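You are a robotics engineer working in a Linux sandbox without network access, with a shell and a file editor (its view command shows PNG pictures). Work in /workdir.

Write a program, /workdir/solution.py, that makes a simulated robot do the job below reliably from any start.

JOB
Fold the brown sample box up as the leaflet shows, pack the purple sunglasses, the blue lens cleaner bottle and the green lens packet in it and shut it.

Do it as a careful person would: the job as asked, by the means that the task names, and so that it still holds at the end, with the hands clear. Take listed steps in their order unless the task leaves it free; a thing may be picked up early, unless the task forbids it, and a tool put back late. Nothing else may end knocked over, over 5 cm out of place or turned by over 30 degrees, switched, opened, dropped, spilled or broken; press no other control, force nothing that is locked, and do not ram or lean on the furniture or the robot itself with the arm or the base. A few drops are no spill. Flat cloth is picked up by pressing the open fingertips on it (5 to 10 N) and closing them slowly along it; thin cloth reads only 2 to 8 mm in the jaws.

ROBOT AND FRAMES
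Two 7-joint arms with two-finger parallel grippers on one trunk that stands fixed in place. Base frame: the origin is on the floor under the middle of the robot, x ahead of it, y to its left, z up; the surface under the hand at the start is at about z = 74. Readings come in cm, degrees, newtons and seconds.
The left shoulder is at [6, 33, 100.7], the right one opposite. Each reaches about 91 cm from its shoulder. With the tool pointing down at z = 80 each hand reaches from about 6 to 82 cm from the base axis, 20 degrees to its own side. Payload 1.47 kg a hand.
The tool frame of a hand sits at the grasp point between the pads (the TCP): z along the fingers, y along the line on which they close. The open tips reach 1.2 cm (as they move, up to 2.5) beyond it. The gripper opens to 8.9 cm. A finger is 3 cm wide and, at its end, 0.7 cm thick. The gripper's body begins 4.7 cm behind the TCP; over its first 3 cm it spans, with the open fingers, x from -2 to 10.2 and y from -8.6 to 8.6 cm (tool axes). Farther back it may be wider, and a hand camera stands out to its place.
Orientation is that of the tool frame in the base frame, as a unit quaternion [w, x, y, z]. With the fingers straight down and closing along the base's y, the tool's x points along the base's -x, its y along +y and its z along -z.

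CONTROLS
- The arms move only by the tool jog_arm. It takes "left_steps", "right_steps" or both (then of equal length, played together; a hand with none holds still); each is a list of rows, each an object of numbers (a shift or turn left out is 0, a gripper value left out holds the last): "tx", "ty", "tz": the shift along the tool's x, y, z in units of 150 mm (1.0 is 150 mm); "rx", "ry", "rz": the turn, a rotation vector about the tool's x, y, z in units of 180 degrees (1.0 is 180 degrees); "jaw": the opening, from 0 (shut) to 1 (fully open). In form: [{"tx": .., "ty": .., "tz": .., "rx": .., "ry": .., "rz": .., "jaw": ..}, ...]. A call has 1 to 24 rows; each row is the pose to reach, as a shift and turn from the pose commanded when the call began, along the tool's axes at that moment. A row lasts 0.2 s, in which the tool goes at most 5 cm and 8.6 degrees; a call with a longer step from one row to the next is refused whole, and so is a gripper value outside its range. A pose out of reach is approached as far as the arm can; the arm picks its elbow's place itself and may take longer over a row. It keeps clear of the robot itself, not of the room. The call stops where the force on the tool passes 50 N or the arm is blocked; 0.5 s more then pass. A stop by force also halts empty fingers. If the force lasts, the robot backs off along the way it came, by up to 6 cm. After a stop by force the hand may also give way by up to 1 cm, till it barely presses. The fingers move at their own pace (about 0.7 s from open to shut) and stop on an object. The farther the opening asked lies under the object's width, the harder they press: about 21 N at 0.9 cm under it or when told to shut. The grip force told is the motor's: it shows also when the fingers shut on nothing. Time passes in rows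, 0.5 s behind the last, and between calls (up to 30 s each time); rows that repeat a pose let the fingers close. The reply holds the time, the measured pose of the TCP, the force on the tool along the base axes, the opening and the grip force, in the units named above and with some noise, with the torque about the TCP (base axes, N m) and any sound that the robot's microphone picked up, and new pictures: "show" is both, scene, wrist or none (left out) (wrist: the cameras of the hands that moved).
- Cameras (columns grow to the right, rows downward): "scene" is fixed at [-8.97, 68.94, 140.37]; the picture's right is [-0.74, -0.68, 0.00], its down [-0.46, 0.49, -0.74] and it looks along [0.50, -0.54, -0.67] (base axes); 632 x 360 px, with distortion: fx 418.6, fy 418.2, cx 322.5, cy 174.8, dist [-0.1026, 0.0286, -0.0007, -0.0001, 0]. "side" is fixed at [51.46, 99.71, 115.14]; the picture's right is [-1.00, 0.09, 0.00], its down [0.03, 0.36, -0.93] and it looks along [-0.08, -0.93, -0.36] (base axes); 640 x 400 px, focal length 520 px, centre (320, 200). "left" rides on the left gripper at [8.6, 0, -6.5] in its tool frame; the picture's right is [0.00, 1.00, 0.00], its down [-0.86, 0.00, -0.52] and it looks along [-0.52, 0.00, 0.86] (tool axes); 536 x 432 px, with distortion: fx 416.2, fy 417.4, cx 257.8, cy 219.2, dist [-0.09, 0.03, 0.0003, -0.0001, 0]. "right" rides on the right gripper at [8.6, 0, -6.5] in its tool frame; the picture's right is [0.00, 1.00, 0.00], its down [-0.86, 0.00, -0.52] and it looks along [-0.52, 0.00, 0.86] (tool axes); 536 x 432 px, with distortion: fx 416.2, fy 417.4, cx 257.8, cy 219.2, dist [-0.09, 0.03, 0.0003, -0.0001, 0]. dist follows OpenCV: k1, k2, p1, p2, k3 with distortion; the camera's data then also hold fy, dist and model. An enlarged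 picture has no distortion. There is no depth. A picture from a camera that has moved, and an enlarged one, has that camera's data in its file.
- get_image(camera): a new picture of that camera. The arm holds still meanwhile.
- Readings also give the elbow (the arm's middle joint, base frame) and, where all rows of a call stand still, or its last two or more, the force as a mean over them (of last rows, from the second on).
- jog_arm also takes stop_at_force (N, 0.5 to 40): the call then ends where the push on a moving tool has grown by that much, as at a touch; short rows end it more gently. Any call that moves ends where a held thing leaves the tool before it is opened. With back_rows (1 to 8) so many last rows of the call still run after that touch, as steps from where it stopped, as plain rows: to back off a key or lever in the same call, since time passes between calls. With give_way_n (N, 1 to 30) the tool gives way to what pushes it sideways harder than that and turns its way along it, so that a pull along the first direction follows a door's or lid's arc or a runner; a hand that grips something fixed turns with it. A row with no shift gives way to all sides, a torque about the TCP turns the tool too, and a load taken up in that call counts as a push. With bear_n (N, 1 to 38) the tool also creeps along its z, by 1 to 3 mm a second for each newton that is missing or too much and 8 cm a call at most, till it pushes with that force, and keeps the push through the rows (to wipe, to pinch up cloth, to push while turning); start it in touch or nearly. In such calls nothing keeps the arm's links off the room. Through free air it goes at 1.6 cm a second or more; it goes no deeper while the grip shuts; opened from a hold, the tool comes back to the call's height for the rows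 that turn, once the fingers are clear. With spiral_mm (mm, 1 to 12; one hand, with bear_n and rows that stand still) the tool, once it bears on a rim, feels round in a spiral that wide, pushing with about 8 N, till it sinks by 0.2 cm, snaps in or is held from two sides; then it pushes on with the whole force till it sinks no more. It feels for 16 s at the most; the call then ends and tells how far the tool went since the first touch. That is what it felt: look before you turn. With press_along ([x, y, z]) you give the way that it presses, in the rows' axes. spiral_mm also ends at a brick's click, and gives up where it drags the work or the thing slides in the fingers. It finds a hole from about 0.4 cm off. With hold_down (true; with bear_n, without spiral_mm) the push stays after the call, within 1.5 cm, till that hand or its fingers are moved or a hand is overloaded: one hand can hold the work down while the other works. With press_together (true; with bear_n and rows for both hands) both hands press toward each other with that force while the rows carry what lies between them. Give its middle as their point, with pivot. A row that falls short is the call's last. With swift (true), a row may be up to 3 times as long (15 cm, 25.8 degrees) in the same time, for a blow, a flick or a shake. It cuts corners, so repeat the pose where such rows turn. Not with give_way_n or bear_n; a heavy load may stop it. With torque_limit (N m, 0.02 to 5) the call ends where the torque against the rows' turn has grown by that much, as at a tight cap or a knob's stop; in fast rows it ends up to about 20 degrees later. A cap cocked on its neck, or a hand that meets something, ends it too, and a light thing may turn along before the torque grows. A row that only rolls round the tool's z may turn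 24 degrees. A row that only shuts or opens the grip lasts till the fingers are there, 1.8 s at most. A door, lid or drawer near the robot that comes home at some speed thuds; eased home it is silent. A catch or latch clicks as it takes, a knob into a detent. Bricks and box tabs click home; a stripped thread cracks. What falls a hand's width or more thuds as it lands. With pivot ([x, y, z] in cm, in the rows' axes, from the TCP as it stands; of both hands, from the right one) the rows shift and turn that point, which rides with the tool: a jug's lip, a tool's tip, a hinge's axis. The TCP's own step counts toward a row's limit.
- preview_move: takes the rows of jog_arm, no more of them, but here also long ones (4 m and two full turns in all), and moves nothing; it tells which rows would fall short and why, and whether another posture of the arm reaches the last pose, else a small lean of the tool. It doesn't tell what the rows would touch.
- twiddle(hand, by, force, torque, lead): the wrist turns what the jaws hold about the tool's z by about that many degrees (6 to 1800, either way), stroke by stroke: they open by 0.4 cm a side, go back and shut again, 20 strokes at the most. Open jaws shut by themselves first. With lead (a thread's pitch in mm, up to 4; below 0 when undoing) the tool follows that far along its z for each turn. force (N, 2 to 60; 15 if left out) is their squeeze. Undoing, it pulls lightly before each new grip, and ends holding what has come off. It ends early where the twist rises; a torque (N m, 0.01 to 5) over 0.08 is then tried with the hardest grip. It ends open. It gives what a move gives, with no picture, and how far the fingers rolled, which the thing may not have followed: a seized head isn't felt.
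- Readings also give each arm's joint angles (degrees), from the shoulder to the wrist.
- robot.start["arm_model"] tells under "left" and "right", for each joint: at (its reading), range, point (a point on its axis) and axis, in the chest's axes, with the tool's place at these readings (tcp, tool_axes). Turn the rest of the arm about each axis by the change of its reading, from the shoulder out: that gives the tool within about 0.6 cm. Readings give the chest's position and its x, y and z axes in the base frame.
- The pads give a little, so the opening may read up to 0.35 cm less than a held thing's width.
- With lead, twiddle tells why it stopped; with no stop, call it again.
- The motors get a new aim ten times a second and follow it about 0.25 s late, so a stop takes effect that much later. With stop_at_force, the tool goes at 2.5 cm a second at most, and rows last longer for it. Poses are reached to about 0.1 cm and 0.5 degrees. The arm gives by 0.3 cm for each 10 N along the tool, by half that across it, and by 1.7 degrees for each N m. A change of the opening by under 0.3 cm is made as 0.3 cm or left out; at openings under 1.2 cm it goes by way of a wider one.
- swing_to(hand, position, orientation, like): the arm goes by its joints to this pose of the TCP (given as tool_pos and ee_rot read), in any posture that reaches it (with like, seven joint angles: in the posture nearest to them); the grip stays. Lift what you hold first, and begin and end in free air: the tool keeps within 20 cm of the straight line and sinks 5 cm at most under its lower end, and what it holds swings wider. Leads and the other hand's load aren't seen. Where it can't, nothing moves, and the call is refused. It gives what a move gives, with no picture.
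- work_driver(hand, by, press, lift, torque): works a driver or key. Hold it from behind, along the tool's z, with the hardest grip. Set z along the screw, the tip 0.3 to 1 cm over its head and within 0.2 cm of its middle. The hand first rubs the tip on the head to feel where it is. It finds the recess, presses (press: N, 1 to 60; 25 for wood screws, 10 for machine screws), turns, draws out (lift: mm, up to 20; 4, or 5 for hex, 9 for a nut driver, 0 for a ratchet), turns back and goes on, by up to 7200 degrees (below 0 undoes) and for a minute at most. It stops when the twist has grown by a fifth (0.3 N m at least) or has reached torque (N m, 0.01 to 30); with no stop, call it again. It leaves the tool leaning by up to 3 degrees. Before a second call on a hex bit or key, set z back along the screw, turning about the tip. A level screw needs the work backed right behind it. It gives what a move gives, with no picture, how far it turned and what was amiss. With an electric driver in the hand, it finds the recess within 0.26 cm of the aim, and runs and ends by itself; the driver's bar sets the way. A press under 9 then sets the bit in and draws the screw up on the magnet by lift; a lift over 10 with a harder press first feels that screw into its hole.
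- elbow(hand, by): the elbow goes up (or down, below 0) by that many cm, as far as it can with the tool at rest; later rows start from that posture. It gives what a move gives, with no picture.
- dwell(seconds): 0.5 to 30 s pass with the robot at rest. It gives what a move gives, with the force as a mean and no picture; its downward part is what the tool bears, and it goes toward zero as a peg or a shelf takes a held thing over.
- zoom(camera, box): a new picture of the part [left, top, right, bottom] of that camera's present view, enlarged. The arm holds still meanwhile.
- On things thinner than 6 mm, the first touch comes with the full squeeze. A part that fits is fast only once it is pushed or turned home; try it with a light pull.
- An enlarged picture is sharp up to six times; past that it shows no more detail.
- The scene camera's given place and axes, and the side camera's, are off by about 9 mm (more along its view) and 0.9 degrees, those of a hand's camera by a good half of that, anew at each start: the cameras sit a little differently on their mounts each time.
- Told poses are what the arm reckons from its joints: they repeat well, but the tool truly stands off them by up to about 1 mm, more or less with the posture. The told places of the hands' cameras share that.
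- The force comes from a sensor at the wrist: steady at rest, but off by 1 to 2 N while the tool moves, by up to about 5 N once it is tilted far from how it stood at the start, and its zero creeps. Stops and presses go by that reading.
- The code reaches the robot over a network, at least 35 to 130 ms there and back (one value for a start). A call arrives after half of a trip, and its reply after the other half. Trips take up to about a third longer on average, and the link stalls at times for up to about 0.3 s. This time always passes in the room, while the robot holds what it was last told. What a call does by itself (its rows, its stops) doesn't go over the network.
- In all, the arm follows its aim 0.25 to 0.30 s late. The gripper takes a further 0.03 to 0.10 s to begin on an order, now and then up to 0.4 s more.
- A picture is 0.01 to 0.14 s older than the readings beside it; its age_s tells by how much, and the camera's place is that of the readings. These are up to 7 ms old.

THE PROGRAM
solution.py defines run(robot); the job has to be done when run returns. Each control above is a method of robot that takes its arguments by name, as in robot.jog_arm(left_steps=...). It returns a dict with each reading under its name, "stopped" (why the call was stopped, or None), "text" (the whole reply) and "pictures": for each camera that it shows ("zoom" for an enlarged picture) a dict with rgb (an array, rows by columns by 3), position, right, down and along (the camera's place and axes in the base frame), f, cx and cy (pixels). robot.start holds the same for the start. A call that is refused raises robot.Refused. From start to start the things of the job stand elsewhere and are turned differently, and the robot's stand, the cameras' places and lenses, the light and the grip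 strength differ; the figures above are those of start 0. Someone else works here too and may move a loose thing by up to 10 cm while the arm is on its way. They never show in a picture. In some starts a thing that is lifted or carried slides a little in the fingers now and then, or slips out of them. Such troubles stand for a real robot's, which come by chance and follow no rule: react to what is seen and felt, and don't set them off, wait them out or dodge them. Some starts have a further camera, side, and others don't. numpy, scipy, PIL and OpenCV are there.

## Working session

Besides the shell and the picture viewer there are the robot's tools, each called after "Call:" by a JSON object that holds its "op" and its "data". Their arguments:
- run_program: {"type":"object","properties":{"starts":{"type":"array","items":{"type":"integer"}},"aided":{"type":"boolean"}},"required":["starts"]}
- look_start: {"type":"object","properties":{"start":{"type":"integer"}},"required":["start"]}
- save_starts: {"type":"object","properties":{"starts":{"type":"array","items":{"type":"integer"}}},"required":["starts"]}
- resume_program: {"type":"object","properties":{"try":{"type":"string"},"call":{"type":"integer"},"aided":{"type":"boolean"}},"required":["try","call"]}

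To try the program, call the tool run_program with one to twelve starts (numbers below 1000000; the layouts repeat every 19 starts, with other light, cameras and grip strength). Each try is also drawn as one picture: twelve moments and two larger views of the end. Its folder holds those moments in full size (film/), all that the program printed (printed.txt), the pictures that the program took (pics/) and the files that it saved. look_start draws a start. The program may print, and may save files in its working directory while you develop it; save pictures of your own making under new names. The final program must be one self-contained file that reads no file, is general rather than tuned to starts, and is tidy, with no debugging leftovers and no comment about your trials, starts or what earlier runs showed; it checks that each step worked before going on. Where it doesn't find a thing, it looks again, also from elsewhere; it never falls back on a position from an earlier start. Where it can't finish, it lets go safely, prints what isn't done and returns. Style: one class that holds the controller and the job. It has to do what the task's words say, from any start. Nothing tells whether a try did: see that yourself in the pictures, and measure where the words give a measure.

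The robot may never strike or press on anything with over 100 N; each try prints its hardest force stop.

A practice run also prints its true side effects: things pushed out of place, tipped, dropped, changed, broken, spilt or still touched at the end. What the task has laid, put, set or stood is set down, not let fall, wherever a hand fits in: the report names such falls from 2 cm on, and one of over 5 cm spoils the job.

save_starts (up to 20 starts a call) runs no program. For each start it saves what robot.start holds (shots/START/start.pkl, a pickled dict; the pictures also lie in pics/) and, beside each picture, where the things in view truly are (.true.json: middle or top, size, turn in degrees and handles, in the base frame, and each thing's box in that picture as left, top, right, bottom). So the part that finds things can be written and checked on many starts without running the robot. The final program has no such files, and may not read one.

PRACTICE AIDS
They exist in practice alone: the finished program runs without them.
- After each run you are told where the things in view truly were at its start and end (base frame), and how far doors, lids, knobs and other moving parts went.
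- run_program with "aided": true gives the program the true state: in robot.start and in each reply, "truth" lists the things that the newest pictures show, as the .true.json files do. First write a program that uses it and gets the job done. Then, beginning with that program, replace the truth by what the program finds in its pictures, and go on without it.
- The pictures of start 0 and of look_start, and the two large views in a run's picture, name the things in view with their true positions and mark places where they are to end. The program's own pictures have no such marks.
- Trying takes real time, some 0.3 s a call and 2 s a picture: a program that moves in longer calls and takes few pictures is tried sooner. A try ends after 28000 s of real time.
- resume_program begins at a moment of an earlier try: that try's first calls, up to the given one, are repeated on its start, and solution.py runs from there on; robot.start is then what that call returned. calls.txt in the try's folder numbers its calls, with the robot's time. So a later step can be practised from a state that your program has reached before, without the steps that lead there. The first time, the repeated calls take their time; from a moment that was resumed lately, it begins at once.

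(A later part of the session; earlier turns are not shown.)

View /workdir/tmp/v.png

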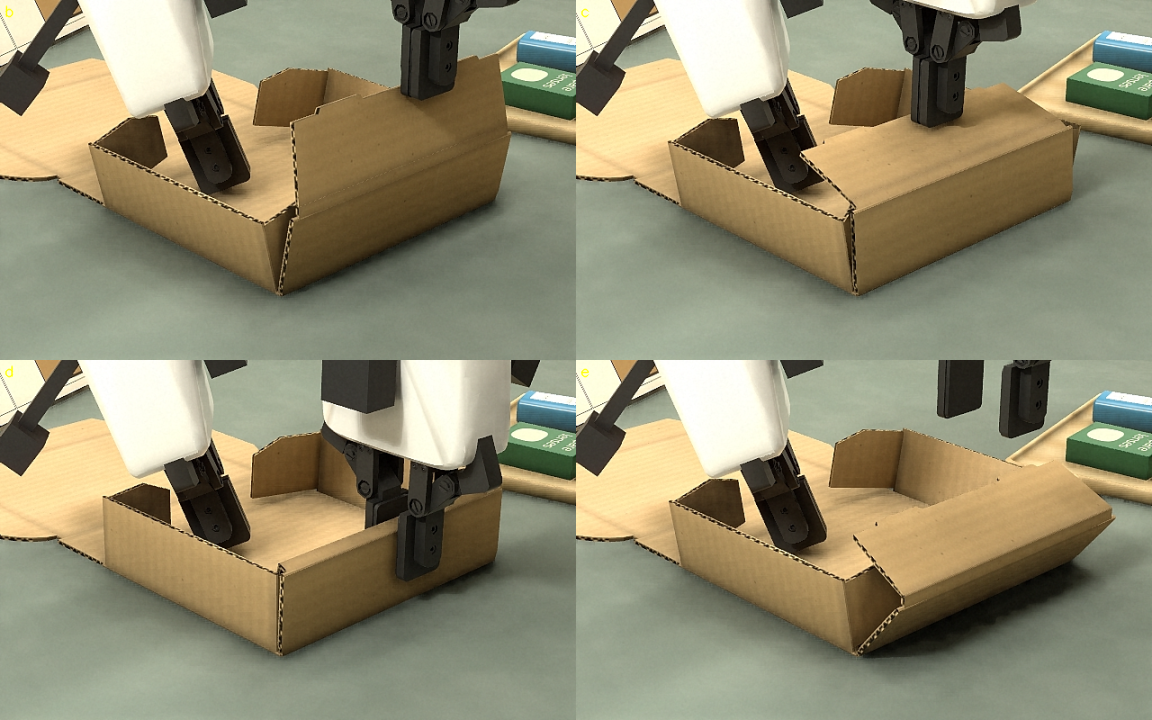

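```bash
cd /workdir; ls; wc -l dev/*.py tools/*
```

```text
__pycache__
dev
pics
runs
shots
solution.py
start0
tmp
tools
   20 dev/e1.py
   14 dev/e10.py
   10 dev/e2.py
   27 dev/e3.py
    9 dev/e4.py
   34 dev/e5.py
   34 dev/e6.py
   14 dev/e7.py
   29 dev/e8.py
   31 dev/e9.py
  166 dev/lib.py
  101 dev/prim.py
   37 tools/kin.py
    2 tools/mk.sh
   45 tools/mock.py
   14 tools/mont.py
   10 tools/rect.py
    9 tools/show.py
  606 total
```

```bash
cd /workdir; cat dev/lib.py; cat dev/prim.py; cat dev/e9.py
```

```text
import numpy as np, cv2, pickle, json
from scipy.spatial.transform import Rotation as Rot, Slerp
np.set_printoptions(precision=2,suppress=True,linewidth=160)
def quat(R):
    q=Rot.from_matrix(R).as_quat(); return [q[3],q[0],q[1],q[2]]
def unquat(q):
    return Rot.from_quat([q[1],q[2],q[3],q[0]]).as_matrix()
def frame(z,x):
    z=np.array(z,float); z/=np.linalg.norm(z); x=np.array(x,float); x-=z*(x@z); x/=np.linalg.norm(x)
    return np.stack([x,np.cross(z,x),z],1)
def rot(axis,deg):
    a=np.array(axis,float); return Rot.from_rotvec(a/np.linalg.norm(a)*np.radians(deg)).as_matrix()
def V(*a): return np.array(a,float)
def sin(a): return np.sin(np.radians(a))
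def cos(a): return np.cos(np.radians(a))
CHEST=np.array([0,0,100.7])
def axrot(a,t):
    K=np.array([[0,-a[2],a[1]],[a[2],0,-a[0]],[-a[1],a[0],0]]); return np.eye(3)+np.sin(t)*K+(1-np.cos(t))*K@K
class Arm:
    def __init__(s,m):
        s.at=np.array(m['at']); s.rng=np.array(m['range']); s.pt=np.array(m['point'])+CHEST; s.ax=np.array(m['axis']); s.ax/=np.linalg.norm(s.ax,axis=1)[:,None]
        s.tcp=np.array(m['tcp'])+CHEST; s.R=Rot.from_matrix(np.array(m['tool_axes']).T).as_matrix()
    def fk(s,q):
        R=np.eye(3); t=np.zeros(3); P=[];A=[]
        for i in range(7):
            P.append(R@s.pt[i]+t); A.append(R@s.ax[i])
            Ri=axrot(s.ax[i],np.radians(q[i]-s.at[i])); t=t+R@(s.pt[i]-Ri@s.pt[i]); R=R@Ri
        return R@s.tcp+t,R@s.R,np.array(P),np.array(A)
    def jac(s,q):
        p,R,P,A=s.fk(q); return np.vstack([np.cross(A,p-P).T,A.T*20])*np.pi/180,p,R
    def ik(s,p,R,q,n=60,lock=None):
        q=np.array(q,float)
        for _ in range(n):
            J,p0,R0=s.jac(q); e=np.r_[p-p0,20*Rot.from_matrix(R@R0.T).as_rotvec()]
            if np.abs(e).max()<0.01: break
            if lock is not None: J[:,lock]=0
            dq=J.T@np.linalg.solve(J@J.T+1e-3*np.eye(6),e); dq*=min(1,15/np.abs(dq).max()); q=np.clip(q+dq,s.rng[:,0],s.rng[:,1])
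        return q,np.abs(e).max()
    def planar(s,p,R):
        d=p-R[:,2]*25-s.pt[0]; az=np.degrees(np.arctan2(d[1],d[0]))*s.ax[0][2]
        best=None
        for q7 in (-120,0,120):
            q,e=s.ik(p,R,[az,10,0,120,0,50,q7],lock=2)
            c=e*100+abs(q[4])+0.1*abs(q[6])
            if best is None or c<best[0]: best=(c,q,e)
        return best[1:]
def capsules(arm,q,width=8.9):
    p,R,P,A=arm.fk(q)
    a2=A[1]; a4=-A[3]; up=(P[2]-P[1]); fo=A[4]*np.sign(A[4]@(P[4]-P[3]))
    fa=P[4]-fo*20
    T=lambda *v:p+R@np.array(v,float)
    k=5.2+3.4*width/8.9
    C=[('up2',P[1]+up*0.45+3*a2,P[2]-up*0.1,5.5),
       ('elb',P[3]-3*a4,P[3]+7*a4,4.8),('fo1',P[3]+7*a4,fa+4*a4-fo*5,4.5),('fo2',fa-fo*3,P[4],4.5),('w',P[5]-6*A[5],P[5]+4*A[5],4.3),('w2',P[5],T(0,0,-21),4.5),('w3',T(0,0,-24),T(0,0,-14),4.2),
       ('body',T(0,-2.6,-7),T(0,2.6,-7),2.8),('body2',T(0,-2,-11),T(0,2,-11),3.5),('kn',T(0,-k+1.3,-4.5),T(0,k-1.3,-4.5),1.4),('bb',T(-4.3,0,-8.5),T(-4.3,0,-11),1.8),('cam',T(8.8,0,-6.8),T(8.8,0,-6.8),2.0),('stalk',T(3,0,-11),T(8,0,-7.5),0.8)]
    for sg in (1,-1):
        C.append(('f',T(0,sg*(width/2+0.5),-2),T(0,sg*(width/2+0.5),1.3),1.3))
    return C
def spheres(C):
    t=np.linspace(0,1,7)[:,None]
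    return np.concatenate([a+(b-a)*t for _,a,b,r in C]),np.repeat([c[3] for c in C],7),np.repeat([c[0] for c in C],7)
def gap(C1,C2):
    a,ra,na=spheres(C1); b,rb,nb=spheres(C2)
    D=np.linalg.norm(a[:,None]-b[None],axis=2)-ra[:,None]-rb[None]; i,j=np.unravel_index(D.argmin(),D.shape)
    return round(float(D[i,j]),1),str(na[i]),str(nb[j])
EXT=([0,0.81,1.79,3.61,5.29,7.08,8.88],[2.48,2.54,2.56,2.48,2.27,1.89,1.22])
def ext(w): return float(np.interp(w,*EXT))
class Dev:
    def __init__(s,robot):
        s.r=robot; s.last=robot.start; s.out={}; s.cmd={}; s.T={}; s.cams={}; s.n=0; s.pics=[]
        am=robot.start.get('arm_model') or pickle.load(open('/workdir/shots/7/start.pkl','rb'))['arm_model']
        s.arm={h:Arm(am[h]) for h in ('left','right')}
        s.take(robot.start)
    def take(s,r):
        s.last={**s.last,**r}
        s.out.setdefault('log',[]).append({k:v for k,v in r.items() if k not in ('pictures','arm_model')})
        for t in r.get('truth') or []: s.T[t['name'].replace('brown sample box ','')]=dict(t,clock=r.get('clock'))
        g=s.gap() if 'left_width' in s.last else (9,)
        if g[0]<1.5: print('   !!GAP',g)
        return r
    def q(s,h): return np.array(s.last[h+'_joint angles'])
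    def gap(s): return gap(*[capsules(s.arm[h],s.q(h),s.last[h+'_width']) for h in ('left','right')])
    def meas(s,h): return np.array(s.last[h+'_tool_pos'],float),unquat(s.last[h+'_ee_rot'])
    def sync(s,h): s.cmd[h]=s.meas(h)
    def force(s,h): return np.array(s.last[h+'_contact_force'])
    def swing(s,h,p,R,j=None,like=None):
        if like is None:
            like,e=s.arm[h].planar(p,R)
            if e>0.1: print('   !!ik',h,like,e)
        s.take(s.r.swing_to(hand=h,position=[float(v) for v in p],orientation=[float(v) for v in quat(R)],like=[float(v) for v in like])); s.cmd[h]=(np.array(p,float),R)
        if s.last.get('stopped'): print('   !!STOP',s.extra()[:200]); s.sync(h)
        if j is not None: s.move(**{h:[(None,None,j)]})
    def move(s,step=4.0,turn=7.5,**kw):
        """left/right: list of (p,R,jaw) waypoints; played together"""
        W={h:kw.pop(h) for h in ('left','right') if h in kw}
        W={h:(w if isinstance(w,list) else [w]) for h,w in W.items()}
        n=max(len(w) for w in W.values())
        rows={h:[] for h in W}; cur=dict(s.cmd)
        for i in range(n):
            k=1; tg={}
            for h,w in W.items():
                wp=w[min(i,len(w)-1)]; p=cur[h][0] if wp[0] is None else np.array(wp[0],float); R=cur[h][1] if wp[1] is None else wp[1]
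                tg[h]=(p,R,wp[2] if len(wp)>2 else None)
                k=max(k,int(np.ceil(np.linalg.norm(p-cur[h][0])/step-1e-6)),int(np.ceil(np.degrees(Rot.from_matrix(cur[h][1].T@R).magnitude())/turn-1e-6)))
            for h,(p,R,j) in tg.items():
                rv=Rot.from_matrix(cur[h][1].T@R).as_rotvec()
                for a in np.arange(1,k+1)/k:
                    rows[h].append((cur[h][0]+(p-cur[h][0])*a,cur[h][1]@Rot.from_rotvec(rv*a).as_matrix(),j))
                cur[h]=(p,R)
        N=len(next(iter(rows.values())))
        i=0; spur=0
        while i<N:
            a={}
            for h in rows:
                p0,R0=s.cmd[h]; L=[]
                for p,R,j in rows[h][i:i+24]:
                    t=R0.T@(p-p0)/15; rv=Rot.from_matrix(R0.T@R).as_rotvec()/np.pi
                    d=dict(zip(('tx','ty','tz','rx','ry','rz'),map(float,list(t)+list(rv))))
                    if j is not None: d['jaw']=float(min(1,max(0,j)))
                    L.append(d)
                a[h+'_steps']=L
            r=s.take(s.r.jog_arm(**a,**kw))
            if s.extra() and not r['stopped'] and 'bear_n' not in kw: print('   !!',s.extra()[:200])
            if r['stopped'] and 'stop_at_force' not in kw: print('   !!STOP',s.extra()[:200])
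            if r['stopped'] and 'held thing left' in r['stopped'] and spur<3:
                spur+=1; i+=max(0,int(r['stopped'].split('row ')[1].split()[0])-1)
                for h in rows: s.sync(h)
                continue
            if r['stopped'] or 'bear_n' in kw or 'short' in r['text']:
                for h in rows: s.sync(h)
                if r['stopped']: return r
            else:
                for h in rows: s.cmd[h]=rows[h][min(i+23,N-1)][:2]
            i+=24
        return r
    def extra(s):
        keys=('clock','left_','right_','chest')
        return ' | '.join(l for l in s.last['text'].split('\n') if l and not l.startswith(keys) and 'joints allow' not in l and 'stops so far' not in l).replace('the force on the tool changed by as much as was asked; the commanded pose now lies on the row\'s line, as far along as the tool got','touch')
    def shot(s,name,cam,box=None):
        r=s.take(s.r.get_image(camera=cam) if box is None else s.r.zoom(camera=cam,box=[int(v) for v in box]))
        p=next(iter(r['pictures'].values())); s.out[name]=p; s.pics.append(name)
        return p
    def look(s,name,cam='side',size=170,at=(0,0,2)):
        if cam not in s.cams: s.cams[cam]=s.shot('_',cam)
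        c=s.cams[cam]
        v=s.W(*at)-c['position']; z=v@c['along']; u=c['cx']+c['f']*(v@c['right'])/z; w=c['cy']+c['f']*(v@c['down'])/z
        H,Wd=c['rgb'].shape[:2]; a=size/2; b=size*0.36
        u=min(max(u,a),Wd-a); w=min(max(w,b),H-b)
        return s.shot(name,cam,[u-a,w-b,u+a,w+b])
    def save(s):
        pickle.dump(s.out,open('out.pkl','wb'))
    def box(s):
        t=s.T['brown sample box']; s.B=rot([0,0,1],t['yaw']); s.o=V(t['centre'][0],t['centre'][1],74.0)
    def W(s,*p): return s.o+s.B@V(*p)
    def pose(s,pt,R,off=(0,0,2.55),j=None):
        """box-frame point pt for the tool point off, R in the box frame"""
        R=s.B@R; return (s.W(*pt)-R@V(*off),R,j)
    def ang(s,*names):
        o=''
        for n in names:
            t=s.T.get(n); o+=f' {t["now"] if t else None}'
        b=s.T['brown sample box']; c=s.B.T@(V(*b['centre'])-s.o)
        return o+f' box={c[0]:.1f},{c[1]:.1f},{c[2]:.1f} y{b["yaw"]} t{b["tilt"]}'
    def tip(s,h,off=(0,0,2.55)):
        p,R=s.meas(h); return s.B.T@(p+R@V(*off)-s.o)
    def Fb(s,h): return s.B.T@s.force(h)
Z=V(0,0,1); X=V(1,0,0); Y=V(0,1,0)
def down(c,u=None,lean=0):
    """tool pointing down, camera toward c, body leaning toward u (box frame)"""
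    R=frame([0,0,-1],c)
    return R if not lean else rot(np.cross(Z,u),lean)@R
class Job(Dev):
    def pad(d,u,c,s,v,z,w,tilt):
        u=V(*u); R=down(c,u,tilt); sg=np.sign(R[:,1]@u)
        return d.pose(u*s+V(*v,0)+Z*z,R,(0,sg*w/2,ext(w)),w/8.88)
    def noseoff(d,R,u):
        a,b=R[:,0]@u,R[:,1]@u
        return V(-1.5*np.sign(a),0,2.48) if abs(a)>abs(b) else V(0,-0.6*np.sign(b),2.48)
    def nose(d,u,c,s,v,z,tilt):
        R=down(c,u,tilt); return d.pose(u*s+V(*v,0)+Z*z,R,d.noseoff(R,u),0)
    def padtip(d,h,u,w):
        p,R=d.meas(h); sg=np.sign((d.B.T@R[:,1])@V(*u)); return d.tip(h,(0,sg*w/2,ext(w)))
    def hold(d,h,xy,R,w=0,n=28,off=(0,0),swing=False,z0=0.3,pre=(0,0,0)):
        P=lambda z:d.pose((*xy,z),R,(*off,ext(w)),w/8.88)
        if swing: d.swing(h,*P(12))
        else: d.move(**{h:[P(9)]})
        d.move(**{h:[P(z0+0.5)]}); d.sync(h); f0=d.force(h)
        p,Rw,j=P(z0); rad=p-d.arm[h].pt[0]; rad[2]=0; rad/=np.linalg.norm(rad)
        d.move(**{h:[(p,Rw),(p-Z*n/34-rad*0.012*n,Rw)]},step=0.4); F=d.force(h)-f0; o=f'hold {(d.B.T@F).round(0)}'
        e=F+d.B@V(*pre); e[2]=0
        d.move(**{h:[(d.cmd[h][0]+e/20,Rw)]*4},bear_n=n,hold_down=True,press_along=[float(v) for v in -Rw[2]]); F=d.force(h)-f0
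        print(o,(d.B.T@F).round(0),d.ang()); d.box()
    def need(d,n,a):
        if d.T[n]['now']<a and type(d.r).__name__!='Mock': raise SystemExit
    def up(d,h,dz=9):
        p,R=d.meas(h); d.move(**{h:[(p+Z*0.3,None),(p+Z*dz,None)]}); d.sync(h)
    def table(d,h,G):
        d.move(**{h:[G(3),G(0.5)]}); d.sync(h); d.f0=d.Fb(h)
        d.move(**{h:G(-1)},step=0.2,stop_at_force=2); z=d.meas(h)[0][2]-G(0)[0][2]
        d.move(**{h:G(z+0.4)}); d.sync(h); return z
    def prise(d,h,u,c,v,hinge,edge,top,name,C=8,pen=0.75):
        G=lambda s,z:d.pad(u,c,s,v,z,7.08,3.2); L=edge-hinge
        z=d.table(h,lambda z:G(edge+0.8,z))
        A=lambda k:G(hinge+np.sqrt(L*L-k*k)-pen,z+k*0.96)
        d.move(**{h:[G(edge+0.5,z-0.12),G(edge-pen,z-0.12)]},step=0.5)
        d.move(**{h:[A(k) for k in (0,0.08,0.18,0.3)]}); F=d.Fb(h)-d.f0
        pen+=np.clip((C-F@u)/12,-0.3,0.4)
        ks=[0.4,0.55,0.75,1.0,1.3]
        while ks[-1]<L*sin(top): ks.append(min(ks[-1]*1.2,ks[-1]+0.7))
        d.move(**{h:[A(k) for k in ks]})
        print(f'prise z={z:.2f} pen={pen:.2f}',F.round(0),(d.Fb(h)-d.f0).round(1),d.ang(name)); a=d.T[name]['now']
        d.move(**{h:[A(ks[-1]*0.6),G(edge+1,z+ks[-1]*0.6)]})
        return z
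    def erect(d,h,u,c,v,hinge,edge,z,top,depth=0.6,w=5.3,tilt=12):
        G=lambda s,z:d.pad(u,c,s,v,z,w,tilt); L=edge-hinge
        def A(a):
            pen=np.interp(a,[10,45,90],[0.55,0.35,0.1]); dep=np.interp(a,[20,70],[depth,depth+0.4])
            return G(hinge+L*cos(a)+0.15*sin(a)-pen-dep*sin(tilt),z+max(0.15,L*sin(a)-dep))
        aa=[np.degrees((depth+0.15)/L)]; st=np.degrees(0.12/L)
        while aa[-1]<top: aa.append(min(top,aa[-1]+st)); st=min(st*1.3,9)
        d.move(**{h:[G(edge+1,z+1),G(edge+0.6,z+0.15),G(edge,z+0.15)]+[A(a) for a in aa]})
    def side(d,h,sx,wait=0,first='nose',top=138):
        u=V(sx,0,0); c=Y; name=('right' if sx>0 else 'left')+' side'
        def pr(tag): print(tag,(d.Fb(h)-d.f0)[::2].round(1),d.ang(name))
        N=lambda s,z,t=0:d.nose(u,c,s,(0,0),z,t)
        G=N if first=='nose' else lambda s,z:d.pad(u,c,s,(0,0),z,7.08,3.2)
        z=d.table(h,lambda z:G(14.4,z))
        d.move(**{h:[G(14.2,z-0.1),G(12.95,z-0.1)]},step=0.4); pr(f'push z={z:.2f}')
        for aa in ((5,10,15,22,30,35),):
            d.move(**{h:[G(9.12+3.85*cos(a),z+4.2*sin(a)) for a in aa]}); pr(aa[-1])
        d.move(**{h:[G(12.8,z+1.0),G(15,z+1.0),N(15,z+1.0),N(14.3,z+0.1)]}); pr('free')
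        if d.T[name]['now']<4 and type(d.r).__name__!='Mock': raise SystemExit
        def arc(a):
            pen=np.interp(a,[10,45,90],[0.45,0.3,0.1])
            return N(9.12+4.53*cos(a)+0.15*sin(a)-pen,z+max(0.1,4.53*sin(a)-0.15*cos(a)-0.5),a/9)
        for aa in ((8,14,22,30,40,50,60,70,80,90),):
            d.move(**{h:[arc(a) for a in aa]}); pr(aa[-1])
        def T(a,r=3.7): return N(9.12+r*cos(a)+0.15*sin(a),0.15+r*sin(a)-0.15*cos(a),15)
        for t in wait:
            d.move(**{h:[T(b) for b in np.linspace(95,top,6)]}); pr('bend')
            d.wait(t); pr(f'wait {t}')
            d.move(**{h:[T(b) for b in np.linspace(top,55,7)]},step=2); pr('free')
        d.move(**{h:[N(12.5,3.5,15),N(12.5,9,15)]})
    def wait(d,t):
        while t>0: d.take(d.r.dwell(seconds=min(t,30))); t-=30
    def ear(d,h,sx,sy,top,wait=0,lean=10):
        nm=('right' if sx>0 else 'left'); names=(nm+' side',nm+(' back' if sy>0 else ' front')+' ear')
        R=down(V(0,1,0),V(sx,0,0),lean); a=86; e=V(sx*cos(a),0,sin(a)); n=V(-sx*sin(a),0,cos(a)); y=V(0,sy,0)
        def P(b,up=0,out=0):
            m=y*sin(b)-n*cos(b); mx,my=abs(m@R[:,0]),abs(m@R[:,1])
            p=V(sx*9.12,sy*7.1,0.15)+(y*cos(b)+n*sin(b))*3.8+m*(0.15+max(1.5*mx+0.6*my,0.75*mx+1.28*my)+out)
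            p=p+e*(1.8-p[2])/e[2]
            return d.pose(p+Z*up,R,(0,0,2.5),0)
        def pr(tag): print(tag,(d.Fb(h)-d.f0).round(1),d.ang(*names))
        d.move(**{h:[P(0,7,1.5),P(0,0,1.5)]}); d.f0=d.Fb(h)
        d.move(**{h:[P(b) for b in np.linspace(0,top,16)]}); d.wait(wait); pr(f'{top} {wait}s')
        d.move(**{h:[P(b) for b in np.linspace(top,60,8)]+[P(60,7)]}); pr('free')

def run(robot):
    d=Job(robot)
    if 'left_width' not in d.last: d.wait(0.5)
    for h in ('left','right'): d.sync(h)
    if 'brown sample box' not in d.T: d.shot('_','side')
    d.box()
    try: main(d)
    except SystemExit: print('abort')
    finally: d.save()
def main(d):
    h='right'; u=-Y; c=X; v=(1,0)
    names=('front wall','wall top','inner wall','left side','left front ear','right side','right front ear')
    def pr(tag): print(tag,(d.Fb(h)-d.f0).round(1),d.ang(*names),d.last['right_width'])
    N=lambda s,z,t=0:d.nose(u,c,s,v,z,t)
    d.up('left'); d.move(right=[d.nose(X,Y,16,(0,-10),11,0),N(18,10)])
    d.hold('left',(-2.5,3.5),down(V(-1,1,0),V(-1,1,0),24),pre=-4*Y); d.look('a',size=200)
    z=d.prise(h,u,c,v,7.4,17.1,32,'front wall',C=7,pen=0.9); pr('free')
    d.erect(h,u,c,v,7.4,17.1,z,70); pr(70); d.need('front wall',40)
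    d.move(right=[d.pad(u,c,15,v,5,5.3,12),d.pad(u,c,18,v,3,5.3,12),N(19,3)]); pr('free')
    def arc(a):
        pen=np.interp(a,[10,45,90],[0.4,0.3,0.1]); dep=np.interp(a,[20,60,90],[2.0,2.0,0.7]); back=np.interp(a,[75,90],[0.68,0])
        return N(7.4+9.7*cos(a)+0.15*sin(a)-pen+back,z+9.7*sin(a)-0.15*cos(a)-dep,0)
    for aa in ((28,34,40,50),(60,70,80),(85,90)):
        d.move(right=[arc(a) for a in aa]); pr(aa[-1])
    d.look('b',size=200)
    def top(f,r=4.5): return N(7.4-r*sin(f)+0.15*cos(f),4.68+r*cos(f)+0.15*sin(f))
    for ff in ((8,15),(22,30),(40,50),(60,70,78)):
        d.move(right=[top(f) for f in ff]); pr(f'top {ff[-1]}')
    d.look('c',size=200)
    A=lambda s,z,w:d.pad(Y,c,-s,v,z,w,0)
    d.move(right=[A(3.55,5.75,w) for w in (1.2,2.4,3.6,4.8,4.8)]); pr('open')
    def low(t,r=3.2):
        s=6.7-r*cos(t)-0.15*sin(t); return A(s,4.68-r*sin(t)+0.15*cos(t),7.55-s+np.interp(t,[0,30,60],[0.6,0.3,0]))
    for tt in ((0,10),(20,30),(40,50),(60,),(70,),(80,)):
        d.move(right=[low(t) for t in tt]); pr(f'low {tt[-1]}')
    d.look('d',size=200)
    d.move(right=[A(6.55,1.5,1.0)]*3); pr('shut'); print(d.extra())
    d.move(right=[(None,None,0)]*3); pr('shut0'); print(d.extra())
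    d.wait(3); d.move(right=[(None,None,0.4)]*3); pr('open')
    d.up('right'); pr('up'); d.look('e',size=200)
```

```bash
cd /workdir; cat dev/e10.py dev/e7.py; cat tools/mock.py tools/show.py tools/mk.sh tools/rect.py; ls runs | tail -8; ls runs/026*; cat runs/026*/printed.txt
```

```text
def main(d):
    h='right'; u=-Y; c=X
    d.up('left'); d.move(right=[d.nose(X,Y,16,(0,-10),11,0),d.nose(u,c,18,(1,0),10,0)])
    d.hold('left',(-2.5,3.5),down(V(-1,1,0),V(-1,1,0),24),n=32)
    for tag,v,edge,w,t,dz in (('a',1,17.1,7.08,3.2,-0.05),('b',1,17.1,7.08,3.2,-0.25),('c',1,17.1,8.88,2.6,-0.15),('tab',5,17.4,7.08,3.2,-0.1),('n',1,17.1,0,-4,-0.1)):
        d.box()
        G=(lambda s,z:d.pad(u,c,s,(v,0),z,w,t)) if w else (lambda s,z:d.nose(u,c,s,(v,0),z,t))
        z=d.table(h,lambda z:G(edge+0.7,z))
        d.move(right=[G(edge+0.4,z+dz),G(edge-0.7,z+dz)],step=0.5); o=f'{tag} z={z:.2f} {(d.Fb(h)-d.f0)[1:].round(1)}'
        if tag=='a': d.look('a',size=70,at=(1,-16,1))
        for k in (0.1,0.3,0.6,1.0):
            d.move(right=G(edge-0.7-k*k/20,z+k)); o+=f' | {(d.Fb(h)-d.f0)[1:].round(1)} {d.T["front wall"]["now"]}'
        print(o,d.ang('wall top','inner wall'))
        d.move(right=[G(edge-0.7,z+0.3),G(edge+0.7,z+0.5),G(edge+0.7,3)])
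def main(d):
    c=Y
    d.swing('right',*d.nose(X,c,18,(0,0),12,0))
    d.hold('left',(-2.5,0),down(-X,-X,15),swing=True); d.shot('s','side')
    d.side('right',1,wait=(0,10,20,30,30))
    d.up('left'); d.move(left=d.nose(-X,c,14.3,(0,0),9,0))
    d.hold('right',(2.5,0),down(X,X,15))
    d.side('left',-1,wait=(60,))
    d.ear('left',-1,-1,140,30); d.ear('left',-1,1,150,15)
    d.up('right'); d.move(right=d.nose(X,c,14.3,(0,0),10,0))
    d.hold('left',(-2.5,0),down(-X,-X,15)); d.shot('s','scene')
    d.ear('right',1,-1,160,10); d.ear('right',1,1,130,60)
    d.look('a',size=200)
    print(d.q('left'),d.q('right'))
"""kinematic dry run: python3 tools/mock.py RUN [logindex]"""
import sys,glob,pickle,runpy,os,io,contextlib
sys.path.insert(0,'/workdir/dev')
from lib import *
class Mock:
    mock=True
    class Refused(Exception): pass
    def __init__(s,run,idx=-1):
        d=sorted(glob.glob(f'/workdir/runs/{run}*'))[-1]; log=pickle.load(open(d+'/out.pkl','rb'))['log']
        st=pickle.load(open(f'/workdir/shots/{int(d.split("start")[-1])%19}/start.pkl','rb')); s.pics=st['pictures']
        s.T={}; last={}
        for l in (log if idx==-1 else log[:idx+1]):
            last.update({k:v for k,v in l.items() if v is not None})
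            for t in l.get('truth') or []: s.T[t['name']]=t
        s.arm={h:Arm(st['arm_model'][h]) for h in ('left','right')}
        s.q={h:np.array(last[h+'_joint angles']) for h in s.arm}; s.w={h:last[h+'_width'] for h in s.arm}
        s.P={h:(V(*last[h+'_tool_pos']),unquat(last[h+'_ee_rot'])) for h in s.arm}; s.t=0; s.n=0; s.worst=(99,)
        s.start={**s.reply(),'arm_model':st['arm_model'],'pictures':s.pics}
    def reply(s,stopped=None,**k):
        r=dict(clock=round(s.t,1),stopped=stopped,text='',truth=list(s.T.values()),pictures={}); s.n+=1
        for h in s.arm: r.update({h+'_tool_pos':list(s.P[h][0]),h+'_ee_rot':quat(s.P[h][1]),h+'_contact_force':[0,0,0],h+'_wrist_torque':[0,0,0],h+'_width':s.w[h],h+'_grasp_force':0,h+'_joint angles':list(s.q[h])})
        r.update(k); return r
    def jog_arm(s,left_steps=None,right_steps=None,**k):
        S={h:r for h,r in (('left',left_steps),('right',right_steps)) if r}; P0=dict(s.P); n=len(next(iter(S.values()))); assert n<=24
        if 'stop_at_force' in k: n=max(1,n//2)
        w=(99,)
        for i in range(n):
            for h in S:
                r=S[h][i]; p=P0[h][0]+P0[h][1]@V(*[r.get(a,0) for a in ('tx','ty','tz')])*15; R=P0[h][1]@Rot.from_rotvec(V(*[r.get(a,0) for a in ('rx','ry','rz')])*np.pi).as_matrix()
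                assert np.linalg.norm(p-s.P[h][0])<5.01
                s.P[h]=(p,R); s.q[h],e=s.arm[h].ik(p,R,s.q[h])
                if e>0.1: print('MOCK short',s.n,h,s.q[h].round(0),round(e,1),file=sys.stderr)
                if 'jaw' in r: s.w[h]=r['jaw']*8.88
            s.t+=0.2; w=min(w,gap(*[capsules(s.arm[h],s.q[h],s.w[h]) for h in s.arm]))
        if w[0]<2: print('MOCK gap',s.n,w,file=sys.stderr)
        s.t+=0.6; return s.reply('touch' if 'stop_at_force' in k else None)
    def swing_to(s,hand,position,orientation,like=None):
        s.P[hand]=(V(*position),unquat(orientation)); s.q[hand],e=s.arm[hand].ik(*s.P[hand],like); s.t+=4; return s.reply()
    def dwell(s,seconds): s.t+=seconds; return s.reply()
    def get_image(s,camera): return s.reply(pictures={camera:s.pics.get(camera,s.pics['scene'])})
    def zoom(s,camera,box): return s.reply(pictures={'zoom':s.pics['scene']})
if __name__=='__main__':
    m=Mock(sys.argv[1],int(sys.argv[2]) if len(sys.argv)>2 else -1); os.chdir('/workdir/tmp')
    with contextlib.redirect_stdout(io.StringIO()): runpy.run_path('/workdir/solution.py')['run'](m)
    print('mock ok',m.n,'calls',round(m.t),'s',{h:m.q[h].round(0) for h in m.q})
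import sys,pickle,cv2,glob,re
sys.path.insert(0,'/workdir/tools')
from mont import mont
run=sorted(glob.glob('/workdir/runs/*'))[-1] if sys.argv[1]=='-' else sorted(glob.glob(f'/workdir/runs/{sys.argv[1]}*'))[-1]
o=pickle.load(open(run+'/out.pkl','rb'))
pat=sys.argv[4] if len(sys.argv)>4 else '.'
ks=[k for k in o if isinstance(o[k],dict) and 'rgb' in o[k] and re.search(pat,k)]
print(run,ks)
cv2.imwrite('/workdir/tmp/v.png',mont([o[k]['rgb'][:,:,::-1] for k in ks],int(sys.argv[2]),float(sys.argv[3]),ks))
#!/bin/bash
cd /workdir; cat "$@" > solution.py; python3 -m py_compile solution.py
import numpy as np,cv2
def project(p,P):
    d=P-p['position']; z=d@p['along']; x=(d@p['right'])/z; y=(d@p['down'])/z
    if p.get('dist') is not None:
        k1,k2,p1,p2,k3=p['dist']; r=x*x+y*y; g=1+r*(k1+r*(k2+r*k3))
        bad=r>1.5
        x,y=x*g+2*p1*x*y+p2*(r+2*x*x),y*g+p1*(r+2*y*y)+2*p2*x*y
        x=np.where(bad,-9,x)
    x=np.where(z>0,x,-9)
    return np.stack([p['f']*x+p['cx'],p.get('fy',p['f'])*y+p['cy']],-1)
019_start7
020_start7
021_start7
022_start7
023_start7
024_start7
025_start7
026_start7
calls.txt
film
film.png
out.pkl
pics
printed.txt
solution.py
hold [-1. -9. 29.] [ 0.  1. 27.]  box=0.0,-0.1,0.1 y-91.0 t0
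prise z=-0.01 pen=0.81 [ 0. -8.  0.] [ 1.6 -6.   1.7]  21.6 box=0.0,0.0,0.1 y-91.0 t0
free [0.4 0.1 0.3]  5.0 0.2 0.4 74.0 82.9 78.0 92.2 box=0.0,0.0,0.1 y-91.0 t0 7.07
70 [ 0.4 -2.9  1.5]  62.7 8.7 7.7 74.0 82.9 78.0 92.2 box=0.0,0.0,0.1 y-91.0 t0 5.33
free [ 0.3  0.3 -0.5]  20.3 -0.5 -0.2 74.0 82.9 78.0 92.2 box=0.0,0.0,0.1 y-91.0 t0 0.0
50 [  6.2 -10.2   9.5]  31.1 13.2 12.9 74.0 82.9 78.0 92.2 box=-0.1,0.2,0.1 y-91.0 t0 0.0
80 [-0.3 -1.9  2.3]  64.9 14.9 10.3 74.0 82.9 78.0 92.2 box=-0.1,0.2,0.1 y-91.0 t0 0.0
90 [ 1.1 -1.2  0.2]  80.6 12.3 8.1 74.0 86.5 78.0 92.2 box=-0.1,0.2,0.1 y-91.0 t0 0.0
top 15 [-0.1 -1.5  0.8]  87.4 12.0 7.9 74.0 88.7 78.0 92.2 box=-0.1,0.2,0.1 y-91.0 t0 0.0
top 30 [-0.7 -1.4  2.5]  92.2 14.6 9.7 74.0 96.8 77.8 99.3 box=-0.1,0.2,0.1 y-91.0 t0 0.0
top 50 [ 0.6 -1.4  3.8]  95.0 23.3 15.1 74.0 108.0 77.3 117.8 box=-0.1,0.2,0.1 y-91.0 t0 0.0
   !!GAP (0.7, 'w', 'w2')
top 78 [-0.2  0.6  5.6]  94.6 52.7 15.4 77.4 114.8 77.2 115.3 box=-0.1,0.2,0.1 y-91.0 t0 0.0
   !!GAP (0.7, 'w', 'w2')
open [1.4 0.6 5.6]  94.3 53.5 14.0 77.6 113.7 77.4 114.1 box=-0.1,0.2,0.1 y-91.0 t0 4.84
low 10 [2.1 3.5 9.9]  92.5 64.9 18.7 83.2 116.0 83.2 116.5 box=-0.1,0.2,0.1 y-91.0 t0 4.73
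low 30 [ 5.4  1.  16.7]  91.5 76.8 19.7 89.7 113.9 90.1 116.0 box=-0.1,0.2,0.1 y-91.0 t0 4.21
low 50 [12.  -3.7 30. ]  91.5 63.4 41.1 90.1 112.3 90.7 114.3 box=-0.1,0.2,0.1 y-91.0 t0 3.59
low 60 [10.  -4.2 26.9]  91.2 58.0 62.5 92.1 105.8 92.0 105.2 box=-0.1,0.2,0.1 y-91.0 t0 2.99
low 70 [ 7.4 -3.8 23.3]  91.0 47.2 89.5 92.0 99.4 92.0 99.3 box=-0.1,0.2,0.1 y-91.0 t0 2.47
   !!STOP stopped in row 1 (right hand): the held thing left the tool; the commanded pose is now the measured one
low 80 [-1.3  0.1  2.9]  89.2 67.0 101.6 87.8 89.8 87.8 89.8 box=-0.1,0.2,0.1 y-91.0 t0 1.51
shut [-1.2  1.4  3.1]  89.6 68.2 107.4 88.0 89.8 88.0 89.8 box=-0.1,0.1,0.1 y-91.0 t0 1.17

shut0 [-1.   0.7  2.7]  90.0 69.0 111.0 88.2 89.6 88.2 89.6 box=-0.1,0.1,0.1 y-91.0 t0 0.96

open [ 0.7  2.9 -0.3]  88.0 60.6 96.0 87.7 89.4 87.8 89.4 box=-0.1,0.1,0.1 y-91.0 t0 3.59
up [ 0.4  0.5 -0.3]  52.3 37.6 64.4 78.2 83.0 79.3 87.5 box=-0.1,0.1,0.1 y-91.0 t0 3.51
```

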